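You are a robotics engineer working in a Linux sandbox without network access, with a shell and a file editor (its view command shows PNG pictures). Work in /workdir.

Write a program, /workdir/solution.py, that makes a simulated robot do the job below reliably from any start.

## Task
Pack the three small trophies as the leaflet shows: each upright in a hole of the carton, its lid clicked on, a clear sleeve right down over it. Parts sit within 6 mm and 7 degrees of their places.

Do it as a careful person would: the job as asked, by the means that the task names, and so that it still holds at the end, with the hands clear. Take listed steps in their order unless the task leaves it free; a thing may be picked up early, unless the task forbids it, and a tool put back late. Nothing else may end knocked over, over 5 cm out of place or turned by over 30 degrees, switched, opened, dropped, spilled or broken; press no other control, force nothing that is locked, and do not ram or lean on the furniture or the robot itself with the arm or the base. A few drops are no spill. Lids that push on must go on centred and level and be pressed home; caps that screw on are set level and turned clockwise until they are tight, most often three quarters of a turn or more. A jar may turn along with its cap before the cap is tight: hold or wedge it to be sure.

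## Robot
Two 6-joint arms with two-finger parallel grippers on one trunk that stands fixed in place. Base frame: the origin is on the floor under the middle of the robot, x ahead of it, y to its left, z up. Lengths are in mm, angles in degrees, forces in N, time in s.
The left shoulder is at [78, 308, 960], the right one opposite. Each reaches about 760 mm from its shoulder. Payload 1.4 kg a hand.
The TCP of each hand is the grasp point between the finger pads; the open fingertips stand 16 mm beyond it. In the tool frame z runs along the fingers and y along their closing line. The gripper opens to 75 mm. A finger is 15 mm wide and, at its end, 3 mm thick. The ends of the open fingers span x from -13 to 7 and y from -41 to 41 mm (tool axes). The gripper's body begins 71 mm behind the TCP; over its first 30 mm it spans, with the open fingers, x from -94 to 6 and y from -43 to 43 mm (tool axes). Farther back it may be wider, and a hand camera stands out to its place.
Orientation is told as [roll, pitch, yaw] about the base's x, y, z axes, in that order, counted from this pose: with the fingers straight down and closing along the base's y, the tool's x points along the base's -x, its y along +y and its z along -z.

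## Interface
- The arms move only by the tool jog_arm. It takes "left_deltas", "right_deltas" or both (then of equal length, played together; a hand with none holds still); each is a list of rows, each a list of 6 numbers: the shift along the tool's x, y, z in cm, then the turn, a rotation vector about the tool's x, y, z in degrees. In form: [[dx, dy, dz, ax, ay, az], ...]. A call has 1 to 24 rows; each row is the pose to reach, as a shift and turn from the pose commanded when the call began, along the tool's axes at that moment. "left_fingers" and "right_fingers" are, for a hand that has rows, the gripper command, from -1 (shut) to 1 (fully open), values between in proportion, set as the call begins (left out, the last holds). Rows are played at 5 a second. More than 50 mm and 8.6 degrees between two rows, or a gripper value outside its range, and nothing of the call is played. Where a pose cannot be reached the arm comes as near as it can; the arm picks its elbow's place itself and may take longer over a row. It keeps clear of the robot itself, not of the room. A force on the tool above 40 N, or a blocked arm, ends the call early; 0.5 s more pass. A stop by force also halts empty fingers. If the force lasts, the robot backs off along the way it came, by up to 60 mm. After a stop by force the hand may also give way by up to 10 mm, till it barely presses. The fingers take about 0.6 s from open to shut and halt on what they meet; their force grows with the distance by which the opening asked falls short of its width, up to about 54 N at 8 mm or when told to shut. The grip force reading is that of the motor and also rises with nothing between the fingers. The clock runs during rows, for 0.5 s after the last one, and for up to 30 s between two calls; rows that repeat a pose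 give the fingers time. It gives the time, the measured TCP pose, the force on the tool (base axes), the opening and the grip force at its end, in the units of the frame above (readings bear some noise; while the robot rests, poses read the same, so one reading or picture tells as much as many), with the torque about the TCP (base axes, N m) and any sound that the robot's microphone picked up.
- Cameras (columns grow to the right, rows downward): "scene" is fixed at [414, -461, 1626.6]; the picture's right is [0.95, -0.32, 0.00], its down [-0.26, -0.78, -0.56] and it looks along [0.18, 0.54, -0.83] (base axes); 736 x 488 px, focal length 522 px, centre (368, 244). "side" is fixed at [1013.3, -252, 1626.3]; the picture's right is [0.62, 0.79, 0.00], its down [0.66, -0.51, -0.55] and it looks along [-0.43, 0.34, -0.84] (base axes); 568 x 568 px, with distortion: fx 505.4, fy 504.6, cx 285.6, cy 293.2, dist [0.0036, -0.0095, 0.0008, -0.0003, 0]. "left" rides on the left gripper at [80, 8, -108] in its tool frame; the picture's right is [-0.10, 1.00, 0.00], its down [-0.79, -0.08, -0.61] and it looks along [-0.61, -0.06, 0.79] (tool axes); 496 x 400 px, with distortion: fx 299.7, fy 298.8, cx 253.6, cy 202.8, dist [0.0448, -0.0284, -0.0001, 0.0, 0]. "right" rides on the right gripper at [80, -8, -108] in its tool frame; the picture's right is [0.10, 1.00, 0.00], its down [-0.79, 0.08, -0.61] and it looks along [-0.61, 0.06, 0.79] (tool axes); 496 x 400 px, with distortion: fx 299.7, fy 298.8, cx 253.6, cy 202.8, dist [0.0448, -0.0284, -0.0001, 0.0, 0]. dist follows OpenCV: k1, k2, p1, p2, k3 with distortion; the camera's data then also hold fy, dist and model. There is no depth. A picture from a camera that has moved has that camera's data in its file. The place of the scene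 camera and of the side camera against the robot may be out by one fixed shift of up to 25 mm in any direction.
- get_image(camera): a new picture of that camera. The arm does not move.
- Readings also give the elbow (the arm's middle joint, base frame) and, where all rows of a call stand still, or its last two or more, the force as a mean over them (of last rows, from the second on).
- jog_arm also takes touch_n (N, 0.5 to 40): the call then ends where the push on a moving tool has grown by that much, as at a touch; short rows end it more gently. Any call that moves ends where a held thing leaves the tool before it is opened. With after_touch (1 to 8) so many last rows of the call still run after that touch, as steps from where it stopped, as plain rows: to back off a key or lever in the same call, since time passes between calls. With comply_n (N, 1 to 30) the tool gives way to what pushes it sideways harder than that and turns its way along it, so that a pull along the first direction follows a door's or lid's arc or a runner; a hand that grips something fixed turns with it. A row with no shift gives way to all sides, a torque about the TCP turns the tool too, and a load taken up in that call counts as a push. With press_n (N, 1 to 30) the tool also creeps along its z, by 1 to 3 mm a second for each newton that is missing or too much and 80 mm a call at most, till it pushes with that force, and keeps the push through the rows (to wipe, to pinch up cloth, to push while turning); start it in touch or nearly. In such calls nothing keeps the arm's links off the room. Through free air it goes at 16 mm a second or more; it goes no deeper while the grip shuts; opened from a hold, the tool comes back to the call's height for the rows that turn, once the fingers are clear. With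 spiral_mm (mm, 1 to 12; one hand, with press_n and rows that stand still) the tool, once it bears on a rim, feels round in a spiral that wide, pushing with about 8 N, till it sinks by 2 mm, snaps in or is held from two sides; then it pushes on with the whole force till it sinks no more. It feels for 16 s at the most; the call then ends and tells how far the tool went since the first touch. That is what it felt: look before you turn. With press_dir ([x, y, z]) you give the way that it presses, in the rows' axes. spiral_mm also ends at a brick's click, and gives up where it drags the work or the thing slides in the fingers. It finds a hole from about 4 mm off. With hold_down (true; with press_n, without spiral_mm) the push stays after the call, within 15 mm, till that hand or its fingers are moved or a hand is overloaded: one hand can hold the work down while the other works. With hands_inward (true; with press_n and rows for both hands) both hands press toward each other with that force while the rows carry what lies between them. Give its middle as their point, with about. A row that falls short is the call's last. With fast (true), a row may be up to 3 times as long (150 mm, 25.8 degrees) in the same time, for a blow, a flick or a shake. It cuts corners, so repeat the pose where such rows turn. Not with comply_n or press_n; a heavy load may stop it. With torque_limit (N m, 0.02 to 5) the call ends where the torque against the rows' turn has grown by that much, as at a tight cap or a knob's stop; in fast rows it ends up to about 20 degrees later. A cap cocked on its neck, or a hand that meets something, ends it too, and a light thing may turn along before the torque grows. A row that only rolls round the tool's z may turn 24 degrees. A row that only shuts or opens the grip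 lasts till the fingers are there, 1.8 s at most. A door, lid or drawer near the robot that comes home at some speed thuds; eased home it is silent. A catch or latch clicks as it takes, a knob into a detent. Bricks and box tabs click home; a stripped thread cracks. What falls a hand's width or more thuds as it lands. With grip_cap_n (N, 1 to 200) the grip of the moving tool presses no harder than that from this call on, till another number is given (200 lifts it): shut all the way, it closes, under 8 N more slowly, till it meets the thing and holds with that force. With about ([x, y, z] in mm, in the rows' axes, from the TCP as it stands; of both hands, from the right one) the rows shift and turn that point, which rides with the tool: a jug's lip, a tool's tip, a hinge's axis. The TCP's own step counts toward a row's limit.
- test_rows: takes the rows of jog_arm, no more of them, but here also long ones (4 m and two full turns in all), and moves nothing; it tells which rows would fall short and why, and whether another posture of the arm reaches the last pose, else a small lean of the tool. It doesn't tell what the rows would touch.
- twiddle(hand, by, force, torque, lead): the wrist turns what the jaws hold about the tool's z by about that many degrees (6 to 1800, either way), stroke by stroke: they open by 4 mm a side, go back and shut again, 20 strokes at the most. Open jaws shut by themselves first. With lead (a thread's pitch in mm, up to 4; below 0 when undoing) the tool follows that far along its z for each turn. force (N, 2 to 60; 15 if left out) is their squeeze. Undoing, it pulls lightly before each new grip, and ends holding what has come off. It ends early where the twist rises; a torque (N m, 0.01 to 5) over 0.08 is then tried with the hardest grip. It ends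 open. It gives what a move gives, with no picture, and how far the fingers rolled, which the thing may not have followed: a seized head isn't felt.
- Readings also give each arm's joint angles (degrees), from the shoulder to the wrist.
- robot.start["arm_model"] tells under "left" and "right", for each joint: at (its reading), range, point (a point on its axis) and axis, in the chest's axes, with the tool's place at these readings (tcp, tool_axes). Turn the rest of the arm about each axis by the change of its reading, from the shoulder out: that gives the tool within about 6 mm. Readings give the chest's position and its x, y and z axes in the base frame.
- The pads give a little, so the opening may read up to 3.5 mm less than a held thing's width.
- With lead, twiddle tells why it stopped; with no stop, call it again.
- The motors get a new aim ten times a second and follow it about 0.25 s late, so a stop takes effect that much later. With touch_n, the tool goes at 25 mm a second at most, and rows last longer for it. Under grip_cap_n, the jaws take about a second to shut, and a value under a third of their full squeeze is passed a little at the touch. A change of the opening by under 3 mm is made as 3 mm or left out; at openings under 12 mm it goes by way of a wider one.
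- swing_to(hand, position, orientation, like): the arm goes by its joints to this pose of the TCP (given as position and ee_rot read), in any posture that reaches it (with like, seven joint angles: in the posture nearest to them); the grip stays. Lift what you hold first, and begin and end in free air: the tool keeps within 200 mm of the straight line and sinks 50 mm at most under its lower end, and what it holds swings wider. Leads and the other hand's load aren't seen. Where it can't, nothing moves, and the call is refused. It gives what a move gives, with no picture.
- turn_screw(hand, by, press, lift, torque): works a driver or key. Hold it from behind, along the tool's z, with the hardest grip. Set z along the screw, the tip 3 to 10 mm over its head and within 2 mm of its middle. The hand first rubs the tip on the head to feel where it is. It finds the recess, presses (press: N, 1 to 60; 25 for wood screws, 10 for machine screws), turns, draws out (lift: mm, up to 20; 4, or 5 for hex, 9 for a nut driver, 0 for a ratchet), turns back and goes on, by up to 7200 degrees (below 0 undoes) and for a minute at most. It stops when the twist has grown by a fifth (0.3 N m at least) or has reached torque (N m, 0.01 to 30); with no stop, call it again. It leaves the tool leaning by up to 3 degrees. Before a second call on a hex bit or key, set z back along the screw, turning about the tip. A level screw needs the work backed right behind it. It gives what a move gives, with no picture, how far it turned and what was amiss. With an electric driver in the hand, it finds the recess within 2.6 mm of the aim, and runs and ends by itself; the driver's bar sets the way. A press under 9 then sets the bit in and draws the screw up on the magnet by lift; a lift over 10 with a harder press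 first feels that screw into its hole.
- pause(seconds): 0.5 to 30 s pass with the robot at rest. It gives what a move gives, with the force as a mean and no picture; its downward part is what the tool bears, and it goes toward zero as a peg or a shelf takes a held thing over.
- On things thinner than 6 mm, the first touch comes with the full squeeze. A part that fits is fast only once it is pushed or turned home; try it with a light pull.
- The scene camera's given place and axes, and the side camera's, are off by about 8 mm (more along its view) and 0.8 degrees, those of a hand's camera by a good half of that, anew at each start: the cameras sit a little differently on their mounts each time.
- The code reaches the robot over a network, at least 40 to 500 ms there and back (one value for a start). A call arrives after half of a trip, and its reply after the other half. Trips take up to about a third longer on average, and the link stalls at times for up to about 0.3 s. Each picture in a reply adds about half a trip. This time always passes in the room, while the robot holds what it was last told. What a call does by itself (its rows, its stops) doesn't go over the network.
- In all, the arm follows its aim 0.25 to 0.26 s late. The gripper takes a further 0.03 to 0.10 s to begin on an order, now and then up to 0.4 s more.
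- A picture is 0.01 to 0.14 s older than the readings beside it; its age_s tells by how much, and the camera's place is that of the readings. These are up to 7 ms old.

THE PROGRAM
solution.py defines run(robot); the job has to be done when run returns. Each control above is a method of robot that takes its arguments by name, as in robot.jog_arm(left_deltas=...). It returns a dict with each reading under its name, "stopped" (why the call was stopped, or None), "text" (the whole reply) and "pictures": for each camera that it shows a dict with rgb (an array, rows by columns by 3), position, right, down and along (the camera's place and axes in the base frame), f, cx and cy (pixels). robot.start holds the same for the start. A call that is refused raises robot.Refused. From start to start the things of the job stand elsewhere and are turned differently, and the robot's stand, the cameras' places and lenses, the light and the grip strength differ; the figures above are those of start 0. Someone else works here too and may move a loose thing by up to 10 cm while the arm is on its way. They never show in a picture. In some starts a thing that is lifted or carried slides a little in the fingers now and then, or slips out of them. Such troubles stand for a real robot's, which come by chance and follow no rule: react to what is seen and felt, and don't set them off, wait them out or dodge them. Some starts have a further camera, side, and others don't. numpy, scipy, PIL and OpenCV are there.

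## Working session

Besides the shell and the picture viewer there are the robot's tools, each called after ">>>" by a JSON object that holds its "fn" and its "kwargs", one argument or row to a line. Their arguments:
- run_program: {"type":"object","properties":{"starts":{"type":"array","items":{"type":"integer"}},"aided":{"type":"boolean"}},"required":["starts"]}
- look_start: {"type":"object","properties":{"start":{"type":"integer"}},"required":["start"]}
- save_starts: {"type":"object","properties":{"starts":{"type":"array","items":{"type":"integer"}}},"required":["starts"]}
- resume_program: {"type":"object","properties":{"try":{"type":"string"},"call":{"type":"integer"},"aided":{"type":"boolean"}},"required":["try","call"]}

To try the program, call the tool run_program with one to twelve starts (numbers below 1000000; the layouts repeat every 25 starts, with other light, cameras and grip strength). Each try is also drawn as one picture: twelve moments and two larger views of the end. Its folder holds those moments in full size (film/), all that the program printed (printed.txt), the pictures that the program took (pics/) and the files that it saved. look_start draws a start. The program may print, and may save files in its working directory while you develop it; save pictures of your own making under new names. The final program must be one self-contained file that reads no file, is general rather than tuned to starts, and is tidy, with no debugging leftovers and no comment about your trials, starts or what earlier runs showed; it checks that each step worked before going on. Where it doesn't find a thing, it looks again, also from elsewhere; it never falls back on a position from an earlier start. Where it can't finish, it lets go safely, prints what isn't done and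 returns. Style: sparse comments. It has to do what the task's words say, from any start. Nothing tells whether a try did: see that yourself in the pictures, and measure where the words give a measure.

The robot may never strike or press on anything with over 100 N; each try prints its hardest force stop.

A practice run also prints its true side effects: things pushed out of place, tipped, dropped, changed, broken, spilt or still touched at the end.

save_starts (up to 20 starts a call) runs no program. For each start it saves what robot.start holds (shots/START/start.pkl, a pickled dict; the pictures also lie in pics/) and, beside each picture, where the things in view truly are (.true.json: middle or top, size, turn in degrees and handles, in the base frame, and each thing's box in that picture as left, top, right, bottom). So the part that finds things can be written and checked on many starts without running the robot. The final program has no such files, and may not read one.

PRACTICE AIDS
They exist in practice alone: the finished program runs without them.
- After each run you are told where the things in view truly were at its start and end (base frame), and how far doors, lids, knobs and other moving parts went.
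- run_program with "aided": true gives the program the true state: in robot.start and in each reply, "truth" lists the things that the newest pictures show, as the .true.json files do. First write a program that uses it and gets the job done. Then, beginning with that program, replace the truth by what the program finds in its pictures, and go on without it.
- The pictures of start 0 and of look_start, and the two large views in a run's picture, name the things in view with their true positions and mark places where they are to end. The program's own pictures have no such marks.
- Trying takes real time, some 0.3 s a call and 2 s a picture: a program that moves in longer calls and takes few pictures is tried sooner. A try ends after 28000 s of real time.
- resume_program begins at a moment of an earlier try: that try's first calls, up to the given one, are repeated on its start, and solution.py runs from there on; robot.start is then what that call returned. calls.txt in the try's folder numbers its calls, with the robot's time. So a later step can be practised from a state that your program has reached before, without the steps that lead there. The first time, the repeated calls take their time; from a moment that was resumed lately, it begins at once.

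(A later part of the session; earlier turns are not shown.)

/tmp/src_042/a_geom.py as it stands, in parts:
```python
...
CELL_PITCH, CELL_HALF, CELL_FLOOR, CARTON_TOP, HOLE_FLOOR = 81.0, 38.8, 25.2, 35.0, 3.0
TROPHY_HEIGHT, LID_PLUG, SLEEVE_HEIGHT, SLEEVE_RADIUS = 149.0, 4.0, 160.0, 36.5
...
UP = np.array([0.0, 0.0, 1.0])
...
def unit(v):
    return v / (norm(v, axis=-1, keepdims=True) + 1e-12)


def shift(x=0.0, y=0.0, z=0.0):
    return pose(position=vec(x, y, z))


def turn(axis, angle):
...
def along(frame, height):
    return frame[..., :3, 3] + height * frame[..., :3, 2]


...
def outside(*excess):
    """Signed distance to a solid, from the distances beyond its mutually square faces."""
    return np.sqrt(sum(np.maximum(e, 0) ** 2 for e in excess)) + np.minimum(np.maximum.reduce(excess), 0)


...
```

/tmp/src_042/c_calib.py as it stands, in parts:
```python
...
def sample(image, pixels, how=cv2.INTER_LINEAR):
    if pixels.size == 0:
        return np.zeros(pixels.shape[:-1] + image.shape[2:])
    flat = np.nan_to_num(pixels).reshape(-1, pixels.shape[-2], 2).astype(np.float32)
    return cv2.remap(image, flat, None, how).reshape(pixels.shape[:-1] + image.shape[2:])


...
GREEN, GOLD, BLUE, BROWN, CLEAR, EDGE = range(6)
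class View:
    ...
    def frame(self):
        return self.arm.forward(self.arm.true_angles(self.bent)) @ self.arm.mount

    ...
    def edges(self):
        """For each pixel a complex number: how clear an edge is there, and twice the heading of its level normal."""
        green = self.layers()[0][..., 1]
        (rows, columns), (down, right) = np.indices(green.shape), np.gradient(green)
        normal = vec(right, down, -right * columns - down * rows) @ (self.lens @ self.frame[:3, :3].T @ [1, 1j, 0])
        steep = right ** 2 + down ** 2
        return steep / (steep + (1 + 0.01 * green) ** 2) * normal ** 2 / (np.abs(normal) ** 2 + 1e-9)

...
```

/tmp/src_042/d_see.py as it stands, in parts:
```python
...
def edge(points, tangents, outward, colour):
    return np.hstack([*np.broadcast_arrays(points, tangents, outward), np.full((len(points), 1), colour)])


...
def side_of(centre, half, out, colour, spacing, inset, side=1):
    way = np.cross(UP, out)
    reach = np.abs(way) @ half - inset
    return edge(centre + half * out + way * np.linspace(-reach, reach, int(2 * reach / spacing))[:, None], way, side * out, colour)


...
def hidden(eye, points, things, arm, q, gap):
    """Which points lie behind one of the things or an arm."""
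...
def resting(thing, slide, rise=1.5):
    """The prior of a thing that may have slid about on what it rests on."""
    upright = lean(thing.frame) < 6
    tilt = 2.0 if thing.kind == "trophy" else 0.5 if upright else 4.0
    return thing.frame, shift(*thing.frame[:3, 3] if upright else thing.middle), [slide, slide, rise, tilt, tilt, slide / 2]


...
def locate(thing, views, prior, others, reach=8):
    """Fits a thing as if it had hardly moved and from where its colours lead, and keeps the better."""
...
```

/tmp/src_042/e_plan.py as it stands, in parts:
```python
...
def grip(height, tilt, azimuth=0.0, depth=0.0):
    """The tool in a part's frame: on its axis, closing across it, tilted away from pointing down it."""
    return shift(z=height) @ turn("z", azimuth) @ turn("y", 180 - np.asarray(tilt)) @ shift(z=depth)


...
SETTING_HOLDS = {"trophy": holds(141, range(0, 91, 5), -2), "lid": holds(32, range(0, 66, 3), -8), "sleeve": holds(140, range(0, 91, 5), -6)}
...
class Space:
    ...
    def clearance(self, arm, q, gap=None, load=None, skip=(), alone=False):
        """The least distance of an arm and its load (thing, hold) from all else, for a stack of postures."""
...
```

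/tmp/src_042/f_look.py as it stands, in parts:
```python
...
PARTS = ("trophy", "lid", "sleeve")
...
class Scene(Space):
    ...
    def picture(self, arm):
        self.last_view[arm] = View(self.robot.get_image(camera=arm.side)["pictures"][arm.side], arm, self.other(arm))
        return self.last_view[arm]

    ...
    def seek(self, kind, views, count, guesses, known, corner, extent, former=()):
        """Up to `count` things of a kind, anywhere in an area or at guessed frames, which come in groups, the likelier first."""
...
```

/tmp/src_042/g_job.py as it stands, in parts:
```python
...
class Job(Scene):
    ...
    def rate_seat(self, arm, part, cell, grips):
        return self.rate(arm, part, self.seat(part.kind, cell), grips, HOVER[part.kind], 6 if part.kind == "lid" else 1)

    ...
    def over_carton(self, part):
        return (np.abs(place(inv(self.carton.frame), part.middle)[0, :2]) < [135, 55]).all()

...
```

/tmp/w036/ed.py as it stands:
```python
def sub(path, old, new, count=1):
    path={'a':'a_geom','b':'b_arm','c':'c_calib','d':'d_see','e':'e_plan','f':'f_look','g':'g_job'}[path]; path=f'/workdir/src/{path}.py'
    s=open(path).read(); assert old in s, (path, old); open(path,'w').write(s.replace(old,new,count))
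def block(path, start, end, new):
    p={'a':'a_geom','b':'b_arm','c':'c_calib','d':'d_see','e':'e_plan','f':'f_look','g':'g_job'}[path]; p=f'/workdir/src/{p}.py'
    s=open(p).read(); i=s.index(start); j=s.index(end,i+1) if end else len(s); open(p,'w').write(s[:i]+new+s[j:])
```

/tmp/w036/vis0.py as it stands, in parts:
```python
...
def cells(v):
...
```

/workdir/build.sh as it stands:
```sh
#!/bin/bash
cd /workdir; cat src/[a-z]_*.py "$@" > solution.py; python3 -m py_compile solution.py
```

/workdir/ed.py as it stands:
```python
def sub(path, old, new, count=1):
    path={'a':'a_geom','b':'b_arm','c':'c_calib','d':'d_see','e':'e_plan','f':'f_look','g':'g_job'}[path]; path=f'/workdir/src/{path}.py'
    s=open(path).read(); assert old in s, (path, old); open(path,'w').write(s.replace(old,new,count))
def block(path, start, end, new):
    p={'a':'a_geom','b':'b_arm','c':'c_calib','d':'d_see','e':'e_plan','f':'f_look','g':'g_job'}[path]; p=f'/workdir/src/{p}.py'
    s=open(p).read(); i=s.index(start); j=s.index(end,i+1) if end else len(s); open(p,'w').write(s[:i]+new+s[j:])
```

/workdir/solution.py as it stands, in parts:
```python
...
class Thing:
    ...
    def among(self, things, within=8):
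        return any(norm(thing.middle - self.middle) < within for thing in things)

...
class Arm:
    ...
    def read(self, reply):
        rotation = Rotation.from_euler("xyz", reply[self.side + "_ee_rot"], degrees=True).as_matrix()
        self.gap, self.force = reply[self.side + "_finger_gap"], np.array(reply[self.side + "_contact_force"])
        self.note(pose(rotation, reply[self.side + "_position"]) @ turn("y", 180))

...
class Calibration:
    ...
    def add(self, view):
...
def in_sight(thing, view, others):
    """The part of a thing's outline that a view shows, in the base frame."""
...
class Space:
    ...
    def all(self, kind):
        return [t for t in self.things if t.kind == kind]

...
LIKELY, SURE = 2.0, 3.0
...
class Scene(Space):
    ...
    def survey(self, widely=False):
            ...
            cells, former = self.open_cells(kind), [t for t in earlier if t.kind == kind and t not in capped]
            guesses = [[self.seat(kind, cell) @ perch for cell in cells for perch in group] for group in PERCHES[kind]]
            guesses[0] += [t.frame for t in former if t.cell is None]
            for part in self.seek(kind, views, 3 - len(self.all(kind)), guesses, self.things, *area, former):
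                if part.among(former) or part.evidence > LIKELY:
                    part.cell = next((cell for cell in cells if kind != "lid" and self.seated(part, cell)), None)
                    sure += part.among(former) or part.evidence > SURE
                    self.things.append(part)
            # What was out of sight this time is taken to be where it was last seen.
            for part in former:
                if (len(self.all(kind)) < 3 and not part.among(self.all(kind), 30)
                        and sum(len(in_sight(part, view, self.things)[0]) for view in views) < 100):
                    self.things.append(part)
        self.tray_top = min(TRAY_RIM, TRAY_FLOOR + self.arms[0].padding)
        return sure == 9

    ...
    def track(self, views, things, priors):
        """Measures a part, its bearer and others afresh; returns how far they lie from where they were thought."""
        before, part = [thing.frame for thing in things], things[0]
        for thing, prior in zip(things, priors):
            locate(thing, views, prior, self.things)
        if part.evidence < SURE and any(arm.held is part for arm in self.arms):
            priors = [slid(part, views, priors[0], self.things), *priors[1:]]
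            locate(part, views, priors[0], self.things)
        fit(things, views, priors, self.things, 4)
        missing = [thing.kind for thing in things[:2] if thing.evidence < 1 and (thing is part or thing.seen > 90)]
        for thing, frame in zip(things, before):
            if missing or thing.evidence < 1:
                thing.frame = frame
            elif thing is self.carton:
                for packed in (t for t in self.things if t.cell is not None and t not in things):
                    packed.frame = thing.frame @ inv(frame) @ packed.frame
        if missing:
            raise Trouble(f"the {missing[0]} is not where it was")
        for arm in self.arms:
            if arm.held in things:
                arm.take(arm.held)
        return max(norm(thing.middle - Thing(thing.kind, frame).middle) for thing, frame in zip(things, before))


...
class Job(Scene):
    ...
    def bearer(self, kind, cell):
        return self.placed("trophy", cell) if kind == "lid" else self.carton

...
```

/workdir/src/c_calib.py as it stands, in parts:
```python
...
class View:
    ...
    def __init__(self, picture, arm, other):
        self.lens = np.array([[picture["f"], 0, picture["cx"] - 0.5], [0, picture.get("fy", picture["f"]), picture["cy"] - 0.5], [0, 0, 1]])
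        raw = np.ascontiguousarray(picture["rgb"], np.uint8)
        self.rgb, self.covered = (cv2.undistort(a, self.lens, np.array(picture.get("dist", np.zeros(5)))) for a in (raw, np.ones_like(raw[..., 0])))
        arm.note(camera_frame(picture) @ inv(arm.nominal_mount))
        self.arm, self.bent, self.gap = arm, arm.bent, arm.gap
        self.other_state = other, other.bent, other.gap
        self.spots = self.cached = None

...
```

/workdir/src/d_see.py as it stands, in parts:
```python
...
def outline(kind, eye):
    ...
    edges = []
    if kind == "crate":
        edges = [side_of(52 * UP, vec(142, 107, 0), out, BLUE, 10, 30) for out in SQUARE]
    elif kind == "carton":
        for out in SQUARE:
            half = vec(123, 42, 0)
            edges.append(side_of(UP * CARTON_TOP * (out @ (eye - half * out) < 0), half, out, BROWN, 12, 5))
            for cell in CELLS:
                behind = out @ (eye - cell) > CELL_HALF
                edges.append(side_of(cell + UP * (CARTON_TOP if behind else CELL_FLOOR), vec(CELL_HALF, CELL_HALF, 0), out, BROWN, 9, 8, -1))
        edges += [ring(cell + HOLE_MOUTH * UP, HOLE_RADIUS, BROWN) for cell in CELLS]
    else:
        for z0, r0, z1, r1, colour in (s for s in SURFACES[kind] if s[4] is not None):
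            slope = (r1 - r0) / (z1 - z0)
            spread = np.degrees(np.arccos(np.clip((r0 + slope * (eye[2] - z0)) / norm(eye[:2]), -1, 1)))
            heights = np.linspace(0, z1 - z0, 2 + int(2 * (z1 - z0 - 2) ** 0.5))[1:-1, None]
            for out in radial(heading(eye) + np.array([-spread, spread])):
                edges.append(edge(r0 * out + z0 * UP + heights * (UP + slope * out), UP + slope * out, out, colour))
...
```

View /tmp/o.png

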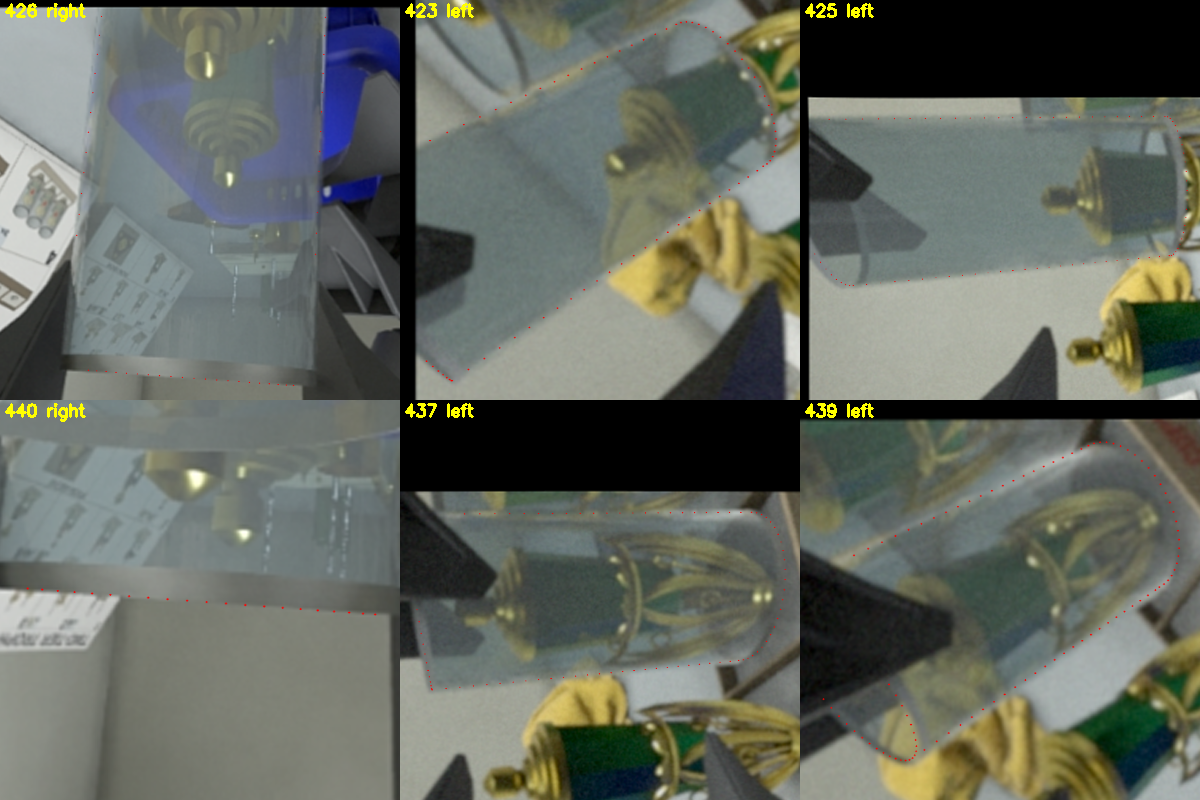

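```bash
cd /workdir && cat > /tmp/e.py <<'E'
from ed import *
sub('f','''        before, part = [thing.frame for thing in things], things[0]
''','''        before, part = [thing.frame for thing in things], things[0]
        in_hand = any(arm.held is part for arm in self.arms)
''')
sub('f','''if part.evidence < SURE and any(arm.held is part for arm in self.arms):''','''if in_hand and part.evidence < SURE:''')
sub('f','''        missing = [thing.kind for thing in things[:2] if thing.evidence < 1 and (thing is part or thing.seen > 90)]
''','''        missing = [part.kind] if part.evidence < (0.3 if in_hand and part.kind == "sleeve" else 1) else []
        missing += [bearer.kind for bearer in things[1:2] if bearer.evidence < 1 and bearer.seen > 90]
''')
sub('f','''                if (len(self.all(kind)) < 3 and not part.among(self.all(kind), 30)
                        and sum(len(in_sight(part, view, self.things)[0]) for view in views) < 100):
''','''                unseen = held or sum(len(in_sight(part, view, self.things)[0]) for view in views) < 100
                if unseen and len(self.all(kind)) < 3 and not part.among(self.all(kind), 30):
''')
sub('f','''# What was out of sight this time is''','''# What was out of sight, or looked for with one hand only, is''')
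E
PYTHONPATH=. python3 /tmp/e.py; ./build.sh; awk 'length>140{print FILENAME": "FNR": "length}' src/*.py | wc -l;  awk 'length>130' src/*.py | wc -l; python3 -m pyflakes solution.py 2>&1 | head; python3 - <<'E'
import ast,re,collections
s=open('/workdir/solution.py').read(); t=ast.parse(s); names=set()
for n in ast.walk(t):
    if isinstance(n,(ast.FunctionDef,ast.ClassDef)): names.add(n.name)
    elif isinstance(n,ast.Name) and isinstance(n.ctx,ast.Store): names.add(n.id)
    elif isinstance(n,ast.Attribute) and isinstance(n.ctx,ast.Store): names.add(n.attr)
    elif isinstance(n,ast.alias): names.add(n.asname or n.name)
    elif isinstance(n,ast.arg): names.add(n.arg)
C=collections.Counter(re.findall(r'\w+',s)); print([n for n in names if C[n]<2])
for f in ast.walk(t):
    if isinstance(f,ast.FunctionDef):
        st={n.id for n in ast.walk(f) if isinstance(n,ast.Name) and isinstance(n.ctx,ast.Store)}|{a.arg for a in f.args.args}; ld={n.id for n in ast.walk(f) if isinstance(n,ast.Name) and isinstance(n.ctx,ast.Load)}
        if st-ld-{'_','self'}: print(f.name,st-ld-{'_','self'})
E
awk 'length>140{print FILENAME": "FNR": "$0}' src/*.py | cut -c5-
```

```text
16
42
python3.13: No module named pyflakes
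['run']
c_calib.py: 28:         self.rgb, self.covered = (cv2.undistort(a, self.lens, np.array(picture.get("dist", np.zeros(5)))) for a in (raw, np.ones_like(raw[..., 0])))
c_calib.py: 224:         system = sparse.hstack([sparse.bsr_matrix((by_camera, owner, rows), (2 * len(used), 6 * len(cameras))), (miss * np.sqrt(trust)[:, None]).reshape(-1, 1)])
d_see.py: 5:     "trophy": [(0, 8, 3, 8, GOLD), (3, 6.5, 22, 6.5, GOLD), (22, 8, 26, 8, GOLD), (26, 8, 60, 17, None), (60, 17, 108, 20, None), (108, 18, 149, 21.2, GREEN)],
d_see.py: 43:                 edges.append(side_of(cell + UP * (CARTON_TOP if behind else CELL_FLOOR), vec(CELL_HALF, CELL_HALF, 0), out, BROWN, 9, 8, -1))
d_see.py: 112:         shown[shown] = ~hidden(eye, points[shown], [t for t in others if t is not thing and {t.kind, thing.kind} != {"sleeve"}], *view.other)
d_see.py: 156:                 slopes[:, 6 * k:6 * k + 6] = np.hstack([normals @ pivot[:3, :3], np.radians(np.cross(points - centre, normals)) @ pivot[:3, :3]])
d_see.py: 192:         walls = np.vstack([vec(*grid(np.linspace(-110, 110, 8), [-40.5, 40.5]), 30), vec(*grid(np.linspace(-121.5, 121.5, 4), [-25, 0, 25]), 30)])
d_see.py: 196:         return [(vec(0, *grid([-12, 0, 12], [110, 128, 145])), GREEN, 0.7), (vec(0, [-30, -30, -10, 10, 30, 30], [120, 145, 160, 160, 145, 120]), GREEN, -0.4),
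d_see.py: 197:                 *[(vec(0, s * widths, heights), BROWN, 0.3) for s in (-1, 0, 1)], *[(vec(0, s * (widths + 17), heights), BROWN, -0.3) for s in (-1, 1)]]
e_plan.py: 13: SETTING_HOLDS = {"trophy": holds(141, range(0, 91, 5), -2), "lid": holds(32, range(0, 66, 3), -8), "sleeve": holds(140, range(0, 91, 5), -6)}
e_plan.py: 88:         vias = np.vstack(vias + [blend + self.random.random((240, 1)) * self.random.normal([0, -35, 0, 0, 0, 0], [25, 20, 30, 40, 15, 15], (240, 6))])
e_plan.py: 121:         cameras = shift(*centre) @ grip(0, rise - 90, azimuth, -distance * np.exp(far)) @ turn("z", roll) @ turn("x", -up) @ turn("y", aside)
e_plan.py: 176:         gives = spots @ grip(0, draw.uniform(10, 180, count), draw.uniform(0, 360, count), -80) @ turn("z", draw.uniform(0, 360, count)) @ inv(giver.hold)
f_look.py: 136:         cartons = self.seek("carton", views, 1, [[t.frame for t in self.all("carton")]], [t for t in self.things if t is not self.carton], *area)
g_job.py: 32:         shown = [len(in_sight(part, view, self.things)[0]) * norm(np.cross(unit(view.frame[:3, 3] - part.middle), part.frame[:3, 2])) for view in views]
g_job.py: 198:         if costs[0] < np.inf and self.clearance(arm, arm.line(shift(*pull + 10 * UP) @ tools[0], shift(z=10) @ tools[0]), skip=[lid]).min() > 0:
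```

```bash
cd /workdir && awk 'length>130 && length<=140{print FILENAME": "FNR": "$0}' src/*.py | cut -c5- | sed 's/:  */: /2'
```

```text
a_geom.py: 143: return np.minimum(outside(np.maximum(edge, -edge - np.interp(z, [0, 60], [27, 16])), z - 60), outside(edge, z - CRATE_FLOOR))
c_calib.py: 26: self.lens = np.array([[picture["f"], 0, picture["cx"] - 0.5], [0, picture.get("fy", picture["f"]), picture["cy"] - 0.5], [0, 0, 1]])
c_calib.py: 74: blocks.append(np.vstack([vec([7, 7, -FINGER_BACK[k]], s * (self.gap / 2 + np.array([0, FINGER_THICK[k], 0])), FINGER_Z[k])
c_calib.py: 92: np.maximum(ramp(warm, 0.2, 0.38) * ramp(r / (g + 1), 0.85, 0.97), ramp(r, 235, 250) * ramp(warm, 0.03, 0.12)),
c_calib.py: 155: points = np.vstack([vec(7, s * (half + edge[:, 1]), edge[:, 0]) for s in (-1, 1)] + [vec(7, [-half - 0.5, half + 0.5] * 3, 13.8)])
c_calib.py: 170: rise = sample(mean, lines + normals[:, None], cv2.INTER_CUBIC) - sample(mean, lines - normals[:, None], cv2.INTER_CUBIC)
c_calib.py: 221: slopes = (300 * np.sqrt(trust) / local[:, 2])[:, None, None] * (np.eye(3)[:2] - (local[:, :2] / local[:, 2:])[..., None] * UP)
c_calib.py: 237: x = np.concatenate([np.r_[arm.offsets, arm.mount_error, arm.trim_error] for arm in self.arms] + [np.zeros(6 * len(self.views))])
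c_calib.py: 242: chain = np.c_[to_step((inv(cameras) @ varied).reshape(-1, 4, 4)).reshape(len(errors), -1).T * 1e3, np.eye(len(strays))]
d_see.py: 29: return edge(centre + half * out + way * np.linspace(-reach, reach, int(2 * reach / spacing))[:, None], way, side * out, colour)
d_see.py: 87: suits[own] = np.clip((0.6 if colour == CLEAR else 0.2) + 1.5 * (within - sample(layer, lines[own] + 2.2 * across[own])), 0.05, 1)
d_see.py: 132: score = sum(sample(layer, view.pixels(place(inv(view.frame) @ moves, spots))) @ signs for view, layer, spots, signs in tests)
d_see.py: 199: return [(14 * round_[::2] + 10 * UP, GOLD, 0.7), (36 * round_[::2] + 10 * UP, GOLD, -0.7), (23 * round_ + 5 * UP, EDGE, across)]
d_see.py: 201: return [(33.5 * round_ + z * UP, EDGE, across) for z in (1, 55, 105, SLEEVE_HEIGHT - 2)] + [(axis, CLEAR, 0.35), (axis, BLUE, -0.7)]
d_see.py: 242: return [corner @ shift(cell * x, cell * y) @ stances[which[k, y, x]] for k, y, x in sorted(peaks, key=lambda p: -best[tuple(p)])[:20]]
e_plan.py: 14: HIGH_HOLDS = {"trophy": holds(140, range(30, 151, 5), -5), "sleeve": np.vstack([holds(z, range(65, 106, 10), -6) for z in (90, 120, 150)])}
e_plan.py: 50: out = np.minimum.reduce([z, outside(ahead - 135, aside - 375, height - 905), outside(ahead - 176, aside - 450, height - 848),
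e_plan.py: 53: outside(x + 270, z - 220), outside(x - 340, 205 - 4 * self.arms[0].padding + 0.25 * z - y, z - 270)])
e_plan.py: 120: azimuth, rise, far, roll, up, aside = self.random.uniform([0, 12, -0.3, 0, -10, -22], [360, 85, 1.1, 360, 26, 22], (40000, 6)).T
e_plan.py: 125: cost = (3 * np.abs(far) + np.abs(rise - elevation) / 30 + norm(q - arm.q, axis=1) / 200 + 3 * np.exp(-np.abs(room) / 10))[able]
e_plan.py: 185: cost = np.where(room > 5, costs[chosen] + 2 * np.exp(-np.abs(room) / 15) + along(gives @ giver.hold, 80)[:, 2] / 200, np.inf)
f_look.py: 23: SWEEP = np.array([(0, 100, 60, 105, -20), (18, 85, 72, 75, 40), (-14, 100, 58, 90, 0), (24, 76, 70, 110, -50), (14, 84, 46, 80, 20)])
f_look.py: 120: locate(thing, views, resting(thing, 8, 3 if kind in PARTS and k == 0 else 8), known, 16 if kind == "crate" else 8)
g_job.py: 92: return np.min([self.rate_seat(arm, part, cell, SETTING_HOLDS[part.kind])[0] + handicap for cell, handicap in cells.items()], 0)
g_job.py: 95: """Cost, arm, tool pose and frame of a resting part for each way to get it to a cell; `sets` are the arms' setting costs."""
g_job.py: 111: urgency = 40 * self.over_carton(part) + (max(min(norm((part.frame - a.base)[:2, 3]) for a in self.arms) - 715, 0) / 9) ** 2
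```

```bash
cd /workdir && cat > /tmp/e.py <<'E'
from ed import *
import re,glob,ast,io,tokenize
# hand edits
sub('c','''        raw = np.ascontiguousarray(picture["rgb"], np.uint8)
        self.rgb, self.covered = (cv2.undistort(a, self.lens, np.array(picture.get("dist", np.zeros(5)))) for a in (raw, np.ones_like(raw[..., 0])))''',
'''        raw, distortion = np.ascontiguousarray(picture["rgb"], np.uint8), np.array(picture.get("dist", np.zeros(5)))
        self.rgb, self.covered = (cv2.undistort(a, self.lens, distortion) for a in (raw, np.ones_like(raw[..., 0])))''')
sub('c','''        self.lens = np.array([[picture["f"], 0, picture["cx"] - 0.5], [0, picture.get("fy", picture["f"]), picture["cy"] - 0.5], [0, 0, 1]])''',
'''        fx, fy = picture["f"], picture.get("fy", picture["f"])
        self.lens = np.array([[fx, 0, picture["cx"] - 0.5], [0, fy, picture["cy"] - 0.5], [0, 0, 1]])''')
sub('c','''rise = sample(mean, lines + normals[:, None], cv2.INTER_CUBIC) - sample(mean, lines - normals[:, None], cv2.INTER_CUBIC)''','''rise = sum(s * sample(mean, lines + s * normals[:, None], cv2.INTER_CUBIC) for s in (-1, 1))''')
sub('c','''        slopes = (300 * np.sqrt(trust) / local[:, 2])[:, None, None] * (np.eye(3)[:2] - (local[:, :2] / local[:, 2:])[..., None] * UP)''',
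'''        slopes = np.eye(3)[:2] - (local[:, :2] / local[:, 2:])[..., None] * UP
        slopes *= (300 * np.sqrt(trust) / local[:, 2])[:, None, None]''')
sub('d','''        shown[shown] = ~hidden(eye, points[shown], [t for t in others if t is not thing and {t.kind, thing.kind} != {"sleeve"}], *view.other)''',
'''        screens = [t for t in others if t is not thing and {t.kind, thing.kind} != {"sleeve"}]
        shown[shown] = ~hidden(eye, points[shown], screens, *view.other)''')
sub('d','''    return edge(centre + half * out + way * np.linspace(-reach, reach, int(2 * reach / spacing))[:, None], way, side * out, colour)''',
'''    points = centre + half * out + way * np.linspace(-reach, reach, int(2 * reach / spacing))[:, None]
    return edge(points, way, side * out, colour)''')
sub('d','''                behind = out @ (eye - cell) > CELL_HALF
                edges.append(side_of(cell + UP * (CARTON_TOP if behind else CELL_FLOOR), vec''','''                level = CARTON_TOP if out @ (eye - cell) > CELL_HALF else CELL_FLOOR
                edges.append(side_of(cell + level * UP, vec''')
sub('d','''        suits[own] = np.clip((0.6 if colour == CLEAR else 0.2) + 1.5 * (within - sample(layer, lines[own] + 2.2 * across[own])), 0.05, 1)''',
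'''        without = sample(layer, lines[own] + 2.2 * across[own])
        suits[own] = np.clip((0.6 if colour == CLEAR else 0.2) + 1.5 * (within - without), 0.05, 1)''')
sub('d','''@ signs for view, layer, spots, signs in tests)''','''@ signs
                    for view, layer, spots, signs in tests)''')
sub('d','''    return [corner @ shift(cell * x, cell * y) @ stances[which[k, y, x]] for k, y, x in sorted(peaks, key=lambda p: -best[tuple(p)])[:20]]''',
'''    peaks = sorted(peaks, key=lambda peak: -best[tuple(peak)])[:20]
    return [corner @ shift(cell * x, cell * y) @ stances[which[k, y, x]] for k, y, x in peaks]''')
sub('d','''    return [(33.5 * round_ + z * UP, EDGE, across) for z in (1, 55, 105, SLEEVE_HEIGHT - 2)] + [(axis''','''    rims = [(33.5 * round_ + z * UP, EDGE, across) for z in (1, 55, 105, SLEEVE_HEIGHT - 2)]
    return rims + [(axis''')
sub('e','''        vias = np.vstack(vias + [blend + self.random.random((240, 1)) * self.random.normal([0, -35, 0, 0, 0, 0], [25, 20, 30, 40, 15, 15], (240, 6))])''',
'''        blend += self.random.random((240, 1)) * self.random.normal([0, -35, 0, 0, 0, 0], [25, 20, 30, 40, 15, 15], (240, 6))
        vias = np.vstack(vias + [blend])''')
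sub('e','''        azimuth, rise, far, roll, up, aside = self.random.uniform([0, 12, -0.3, 0, -10, -22], [360, 85, 1.1, 360, 26, 22], (40000, 6)).T
        cameras = shift(*centre) @ grip(0, rise - 90, azimuth, -distance * np.exp(far)) @ turn("z", roll) @ turn("x", -up) @ turn("y", aside)''',
'''        low, high = [0, 12, -0.3, 0, -10, -22], [360, 85, 1.1, 360, 26, 22]
        azimuth, rise, far, roll, up, aside = self.random.uniform(low, high, (40000, 6)).T
        facing = shift(*centre) @ grip(0, rise - 90, azimuth, -distance * np.exp(far))
        cameras = facing @ turn("z", roll) @ turn("x", -up) @ turn("y", aside)''')
sub('e','''        cost = (3 * np.abs(far) + np.abs(rise - elevation) / 30 + norm(q - arm.q, axis=1) / 200 + 3 * np.exp(-np.abs(room) / 10))[able]
        cameras, q = cameras[able], q[able]''','''        cost = 3 * np.abs(far) + np.abs(rise - elevation) / 30 + norm(q - arm.q, axis=1) / 200 + 3 * np.exp(-np.abs(room) / 10)
        cost, cameras, q = cost[able], cameras[able], q[able]''')
sub('e','''        gives = spots @ grip(0, draw.uniform(10, 180, count), draw.uniform(0, 360, count), -80) @ turn("z", draw.uniform(0, 360, count)) @ inv(giver.hold)''',
'''        frames = spots @ grip(0, draw.uniform(10, 180, count), draw.uniform(0, 360, count), -80)
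        gives = frames @ turn("z", draw.uniform(0, 360, count)) @ inv(giver.hold)''')
sub('e','''        cost = np.where(room > 5, costs[chosen] + 2 * np.exp(-np.abs(room) / 15) + along(gives @ giver.hold, 80)[:, 2] / 200, np.inf)''',
'''        cost = costs[chosen] + 2 * np.exp(-np.abs(room) / 15) + along(gives @ giver.hold, 80)[:, 2] / 200
        cost[room <= 5] = np.inf''')
sub('e','''        out = np.minimum.reduce([z, outside(ahead - 135, aside - 375, height - 905), outside(ahead - 176, aside - 450, height - 848),
                                 outside(ahead - 110, aside - 130),
                                 outside(440 - np.abs(x - 275), z - 75), outside(425 - x, z - self.tray_top),
                                 outside(x + 270, z - 220), outside(x - 340, 205 - 4 * self.arms[0].padding + 0.25 * z - y, z - 270)])''',
'''        stand = [outside(ahead - 135, aside - 375, height - 905), outside(ahead - 176, aside - 450, height - 848),
                 outside(ahead - 110, aside - 130)]
        beside = [outside(440 - np.abs(x - 275), z - 75), outside(x + 270, z - 220)]
        leaflet = outside(x - 340, 205 - 4 * self.arms[0].padding + 0.25 * z - y, z - 270)
        out = np.minimum.reduce([z, *stand, *beside, leaflet, outside(425 - x, z - self.tray_top)])''')
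sub('f','''        cartons = self.seek("carton", views, 1, [[t.frame for t in self.all("carton")]], [t for t in self.things if t is not self.carton], *area)''',
'''        others = [t for t in self.things if t is not self.carton]
        cartons = self.seek("carton", views, 1, [[t.frame for t in self.all("carton")]], others, *area)''')
sub('f','''                    locate(thing, views, resting(thing, 8, 3 if kind in PARTS and k == 0 else 8), known, 16 if kind == "crate" else 8)''',
'''                    prior = resting(thing, 8, 3 if kind in PARTS and k == 0 else 8)
                    locate(thing, views, prior, known, 16 if kind == "crate" else 8)''')
sub('g','''        shown = [len(in_sight(part, view, self.things)[0]) * norm(np.cross(unit(view.frame[:3, 3] - part.middle), part.frame[:3, 2])) for view in views]''',
'''        side_on = np.array([norm(np.cross(unit(view.frame[:3, 3] - part.middle), part.frame[:3, 2])) for view in views])
        shown = side_on * [len(in_sight(part, view, self.things)[0]) for view in views]''')
sub('g','''        if costs[0] < np.inf and self.clearance(arm, arm.line(shift(*pull + 10 * UP) @ tools[0], shift(z=10) @ tools[0]), skip=[lid]).min() > 0:''',
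'''        way = arm.line(shift(*pull + 10 * UP) @ tools[0], shift(z=10) @ tools[0])
        if costs[0] < np.inf and self.clearance(arm, way, skip=[lid]).min() > 0:''')
sub('g','''        return np.min([self.rate_seat(arm, part, cell, SETTING_HOLDS[part.kind])[0] + handicap for cell, handicap in cells.items()], 0)''',
'''        return np.min([self.rate_seat(arm, part, cell, SETTING_HOLDS[part.kind])[0] + cells[cell] for cell in cells], 0)''')
sub('g','''"""Cost, arm, tool pose and frame of a resting part for each way to get it to a cell; `sets` are the arms' setting costs."""''',
'''"""Cost, arm, tool pose and part's frame for each way to get a part to a cell; `sets` are the arms' setting costs."""''')
sub('g','''            urgency = 40 * self.over_carton(part) + (max(min(norm((part.frame - a.base)[:2, 3]) for a in self.arms) - 715, 0) / 9) ** 2''',
'''            reach = min(norm((part.frame - arm.base)[:2, 3]) for arm in self.arms)
            urgency = 40 * self.over_carton(part) + (max(reach - 715, 0) / 9) ** 2''')
# the rest: break at the outermost comma
for f in sorted(glob.glob('src/*.py')):
    s=open(f).read(); out=[]
    for line in s.split('\n'):
        if len(line)>130:
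            st=[]; c=[]; ind=len(line)-len(line.lstrip())
            for i,ch in enumerate(line):
                if ch in '([{': st.append(i)
                elif ch in ')]}' and st: st.pop()
                elif ch==',' and 45<i<130 and i<len(line)-1: c.append((len(st),-i,st[-1]+1 if st else ind))
            d,i,col=min(x for x in c if x[2]+len(line)+x[1]-2<=130); out+=[line[:1-i],' '*col+line[2-i:]]; print(*out[-2:],sep='\n')
        else: out.append(line)
    n='\n'.join(out); assert ast.dump(ast.parse(n))==ast.dump(ast.parse(s)); open(f,'w').write(n)
E
PYTHONPATH=. python3 /tmp/e.py
```

```text
            return np.minimum(outside(np.maximum(edge, -edge - np.interp(z, [0, 60], [27, 16])), z - 60),
                              outside(edge, z - CRATE_FLOOR))
            blocks.append(np.vstack([vec([7, 7, -FINGER_BACK[k]], s * (self.gap / 2 + np.array([0, FINGER_THICK[k], 0])),
                                         FINGER_Z[k])
                       np.maximum(ramp(warm, 0.2, 0.38) * ramp(r / (g + 1), 0.85, 0.97),
                                  ramp(r, 235, 250) * ramp(warm, 0.03, 0.12)),
        points = np.vstack([vec(7, s * (half + edge[:, 1]), edge[:, 0]) for s in (-1, 1)] + [vec(7, [-half - 0.5, half + 0.5] * 3,
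                                                                                                 13.8)])
        system = sparse.hstack([sparse.bsr_matrix((by_camera, owner, rows), (2 * len(used), 6 * len(cameras))),
                                (miss * np.sqrt(trust)[:, None]).reshape(-1, 1)])
        x = np.concatenate([np.r_[arm.offsets, arm.mount_error,
                                  arm.trim_error] for arm in self.arms] + [np.zeros(6 * len(self.views))])
            chain = np.c_[to_step((inv(cameras) @ varied).reshape(-1, 4, 4)).reshape(len(errors), -1).T * 1e3,
                          np.eye(len(strays))]
    "trophy": [(0, 8, 3, 8, GOLD), (3, 6.5, 22, 6.5, GOLD), (22, 8, 26, 8, GOLD), (26, 8, 60, 17, None), (60, 17, 108, 20, None),
               (108, 18, 149, 21.2, GREEN)],
                slopes[:, 6 * k:6 * k + 6] = np.hstack([normals @ pivot[:3, :3],
                                                        np.radians(np.cross(points - centre, normals)) @ pivot[:3, :3]])
        walls = np.vstack([vec(*grid(np.linspace(-110, 110, 8), [-40.5, 40.5]), 30),
                           vec(*grid(np.linspace(-121.5, 121.5, 4), [-25, 0, 25]), 30)])
        return [(vec(0, *grid([-12, 0, 12], [110, 128, 145])), GREEN, 0.7),
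                (vec(0, [-30, -30, -10, 10, 30, 30], [120, 145, 160, 160, 145, 120]), GREEN, -0.4),
                *[(vec(0, s * widths, heights), BROWN, 0.3) for s in (-1, 0, 1)],
                *[(vec(0, s * (widths + 17), heights), BROWN, -0.3) for s in (-1, 1)]]
        return [(14 * round_[::2] + 10 * UP, GOLD, 0.7), (36 * round_[::2] + 10 * UP, GOLD, -0.7),
                (23 * round_ + 5 * UP, EDGE, across)]
SETTING_HOLDS = {"trophy": holds(141, range(0, 91, 5), -2), "lid": holds(32, range(0, 66, 3), -8),
                 "sleeve": holds(140, range(0, 91, 5), -6)}
HIGH_HOLDS = {"trophy": holds(140, range(30, 151, 5), -5),
              "sleeve": np.vstack([holds(z, range(65, 106, 10), -6) for z in (90, 120, 150)])}
SWEEP = np.array([(0, 100, 60, 105, -20), (18, 85, 72, 75, 40), (-14, 100, 58, 90, 0), (24, 76, 70, 110, -50),
                  (14, 84, 46, 80, 20)])
```

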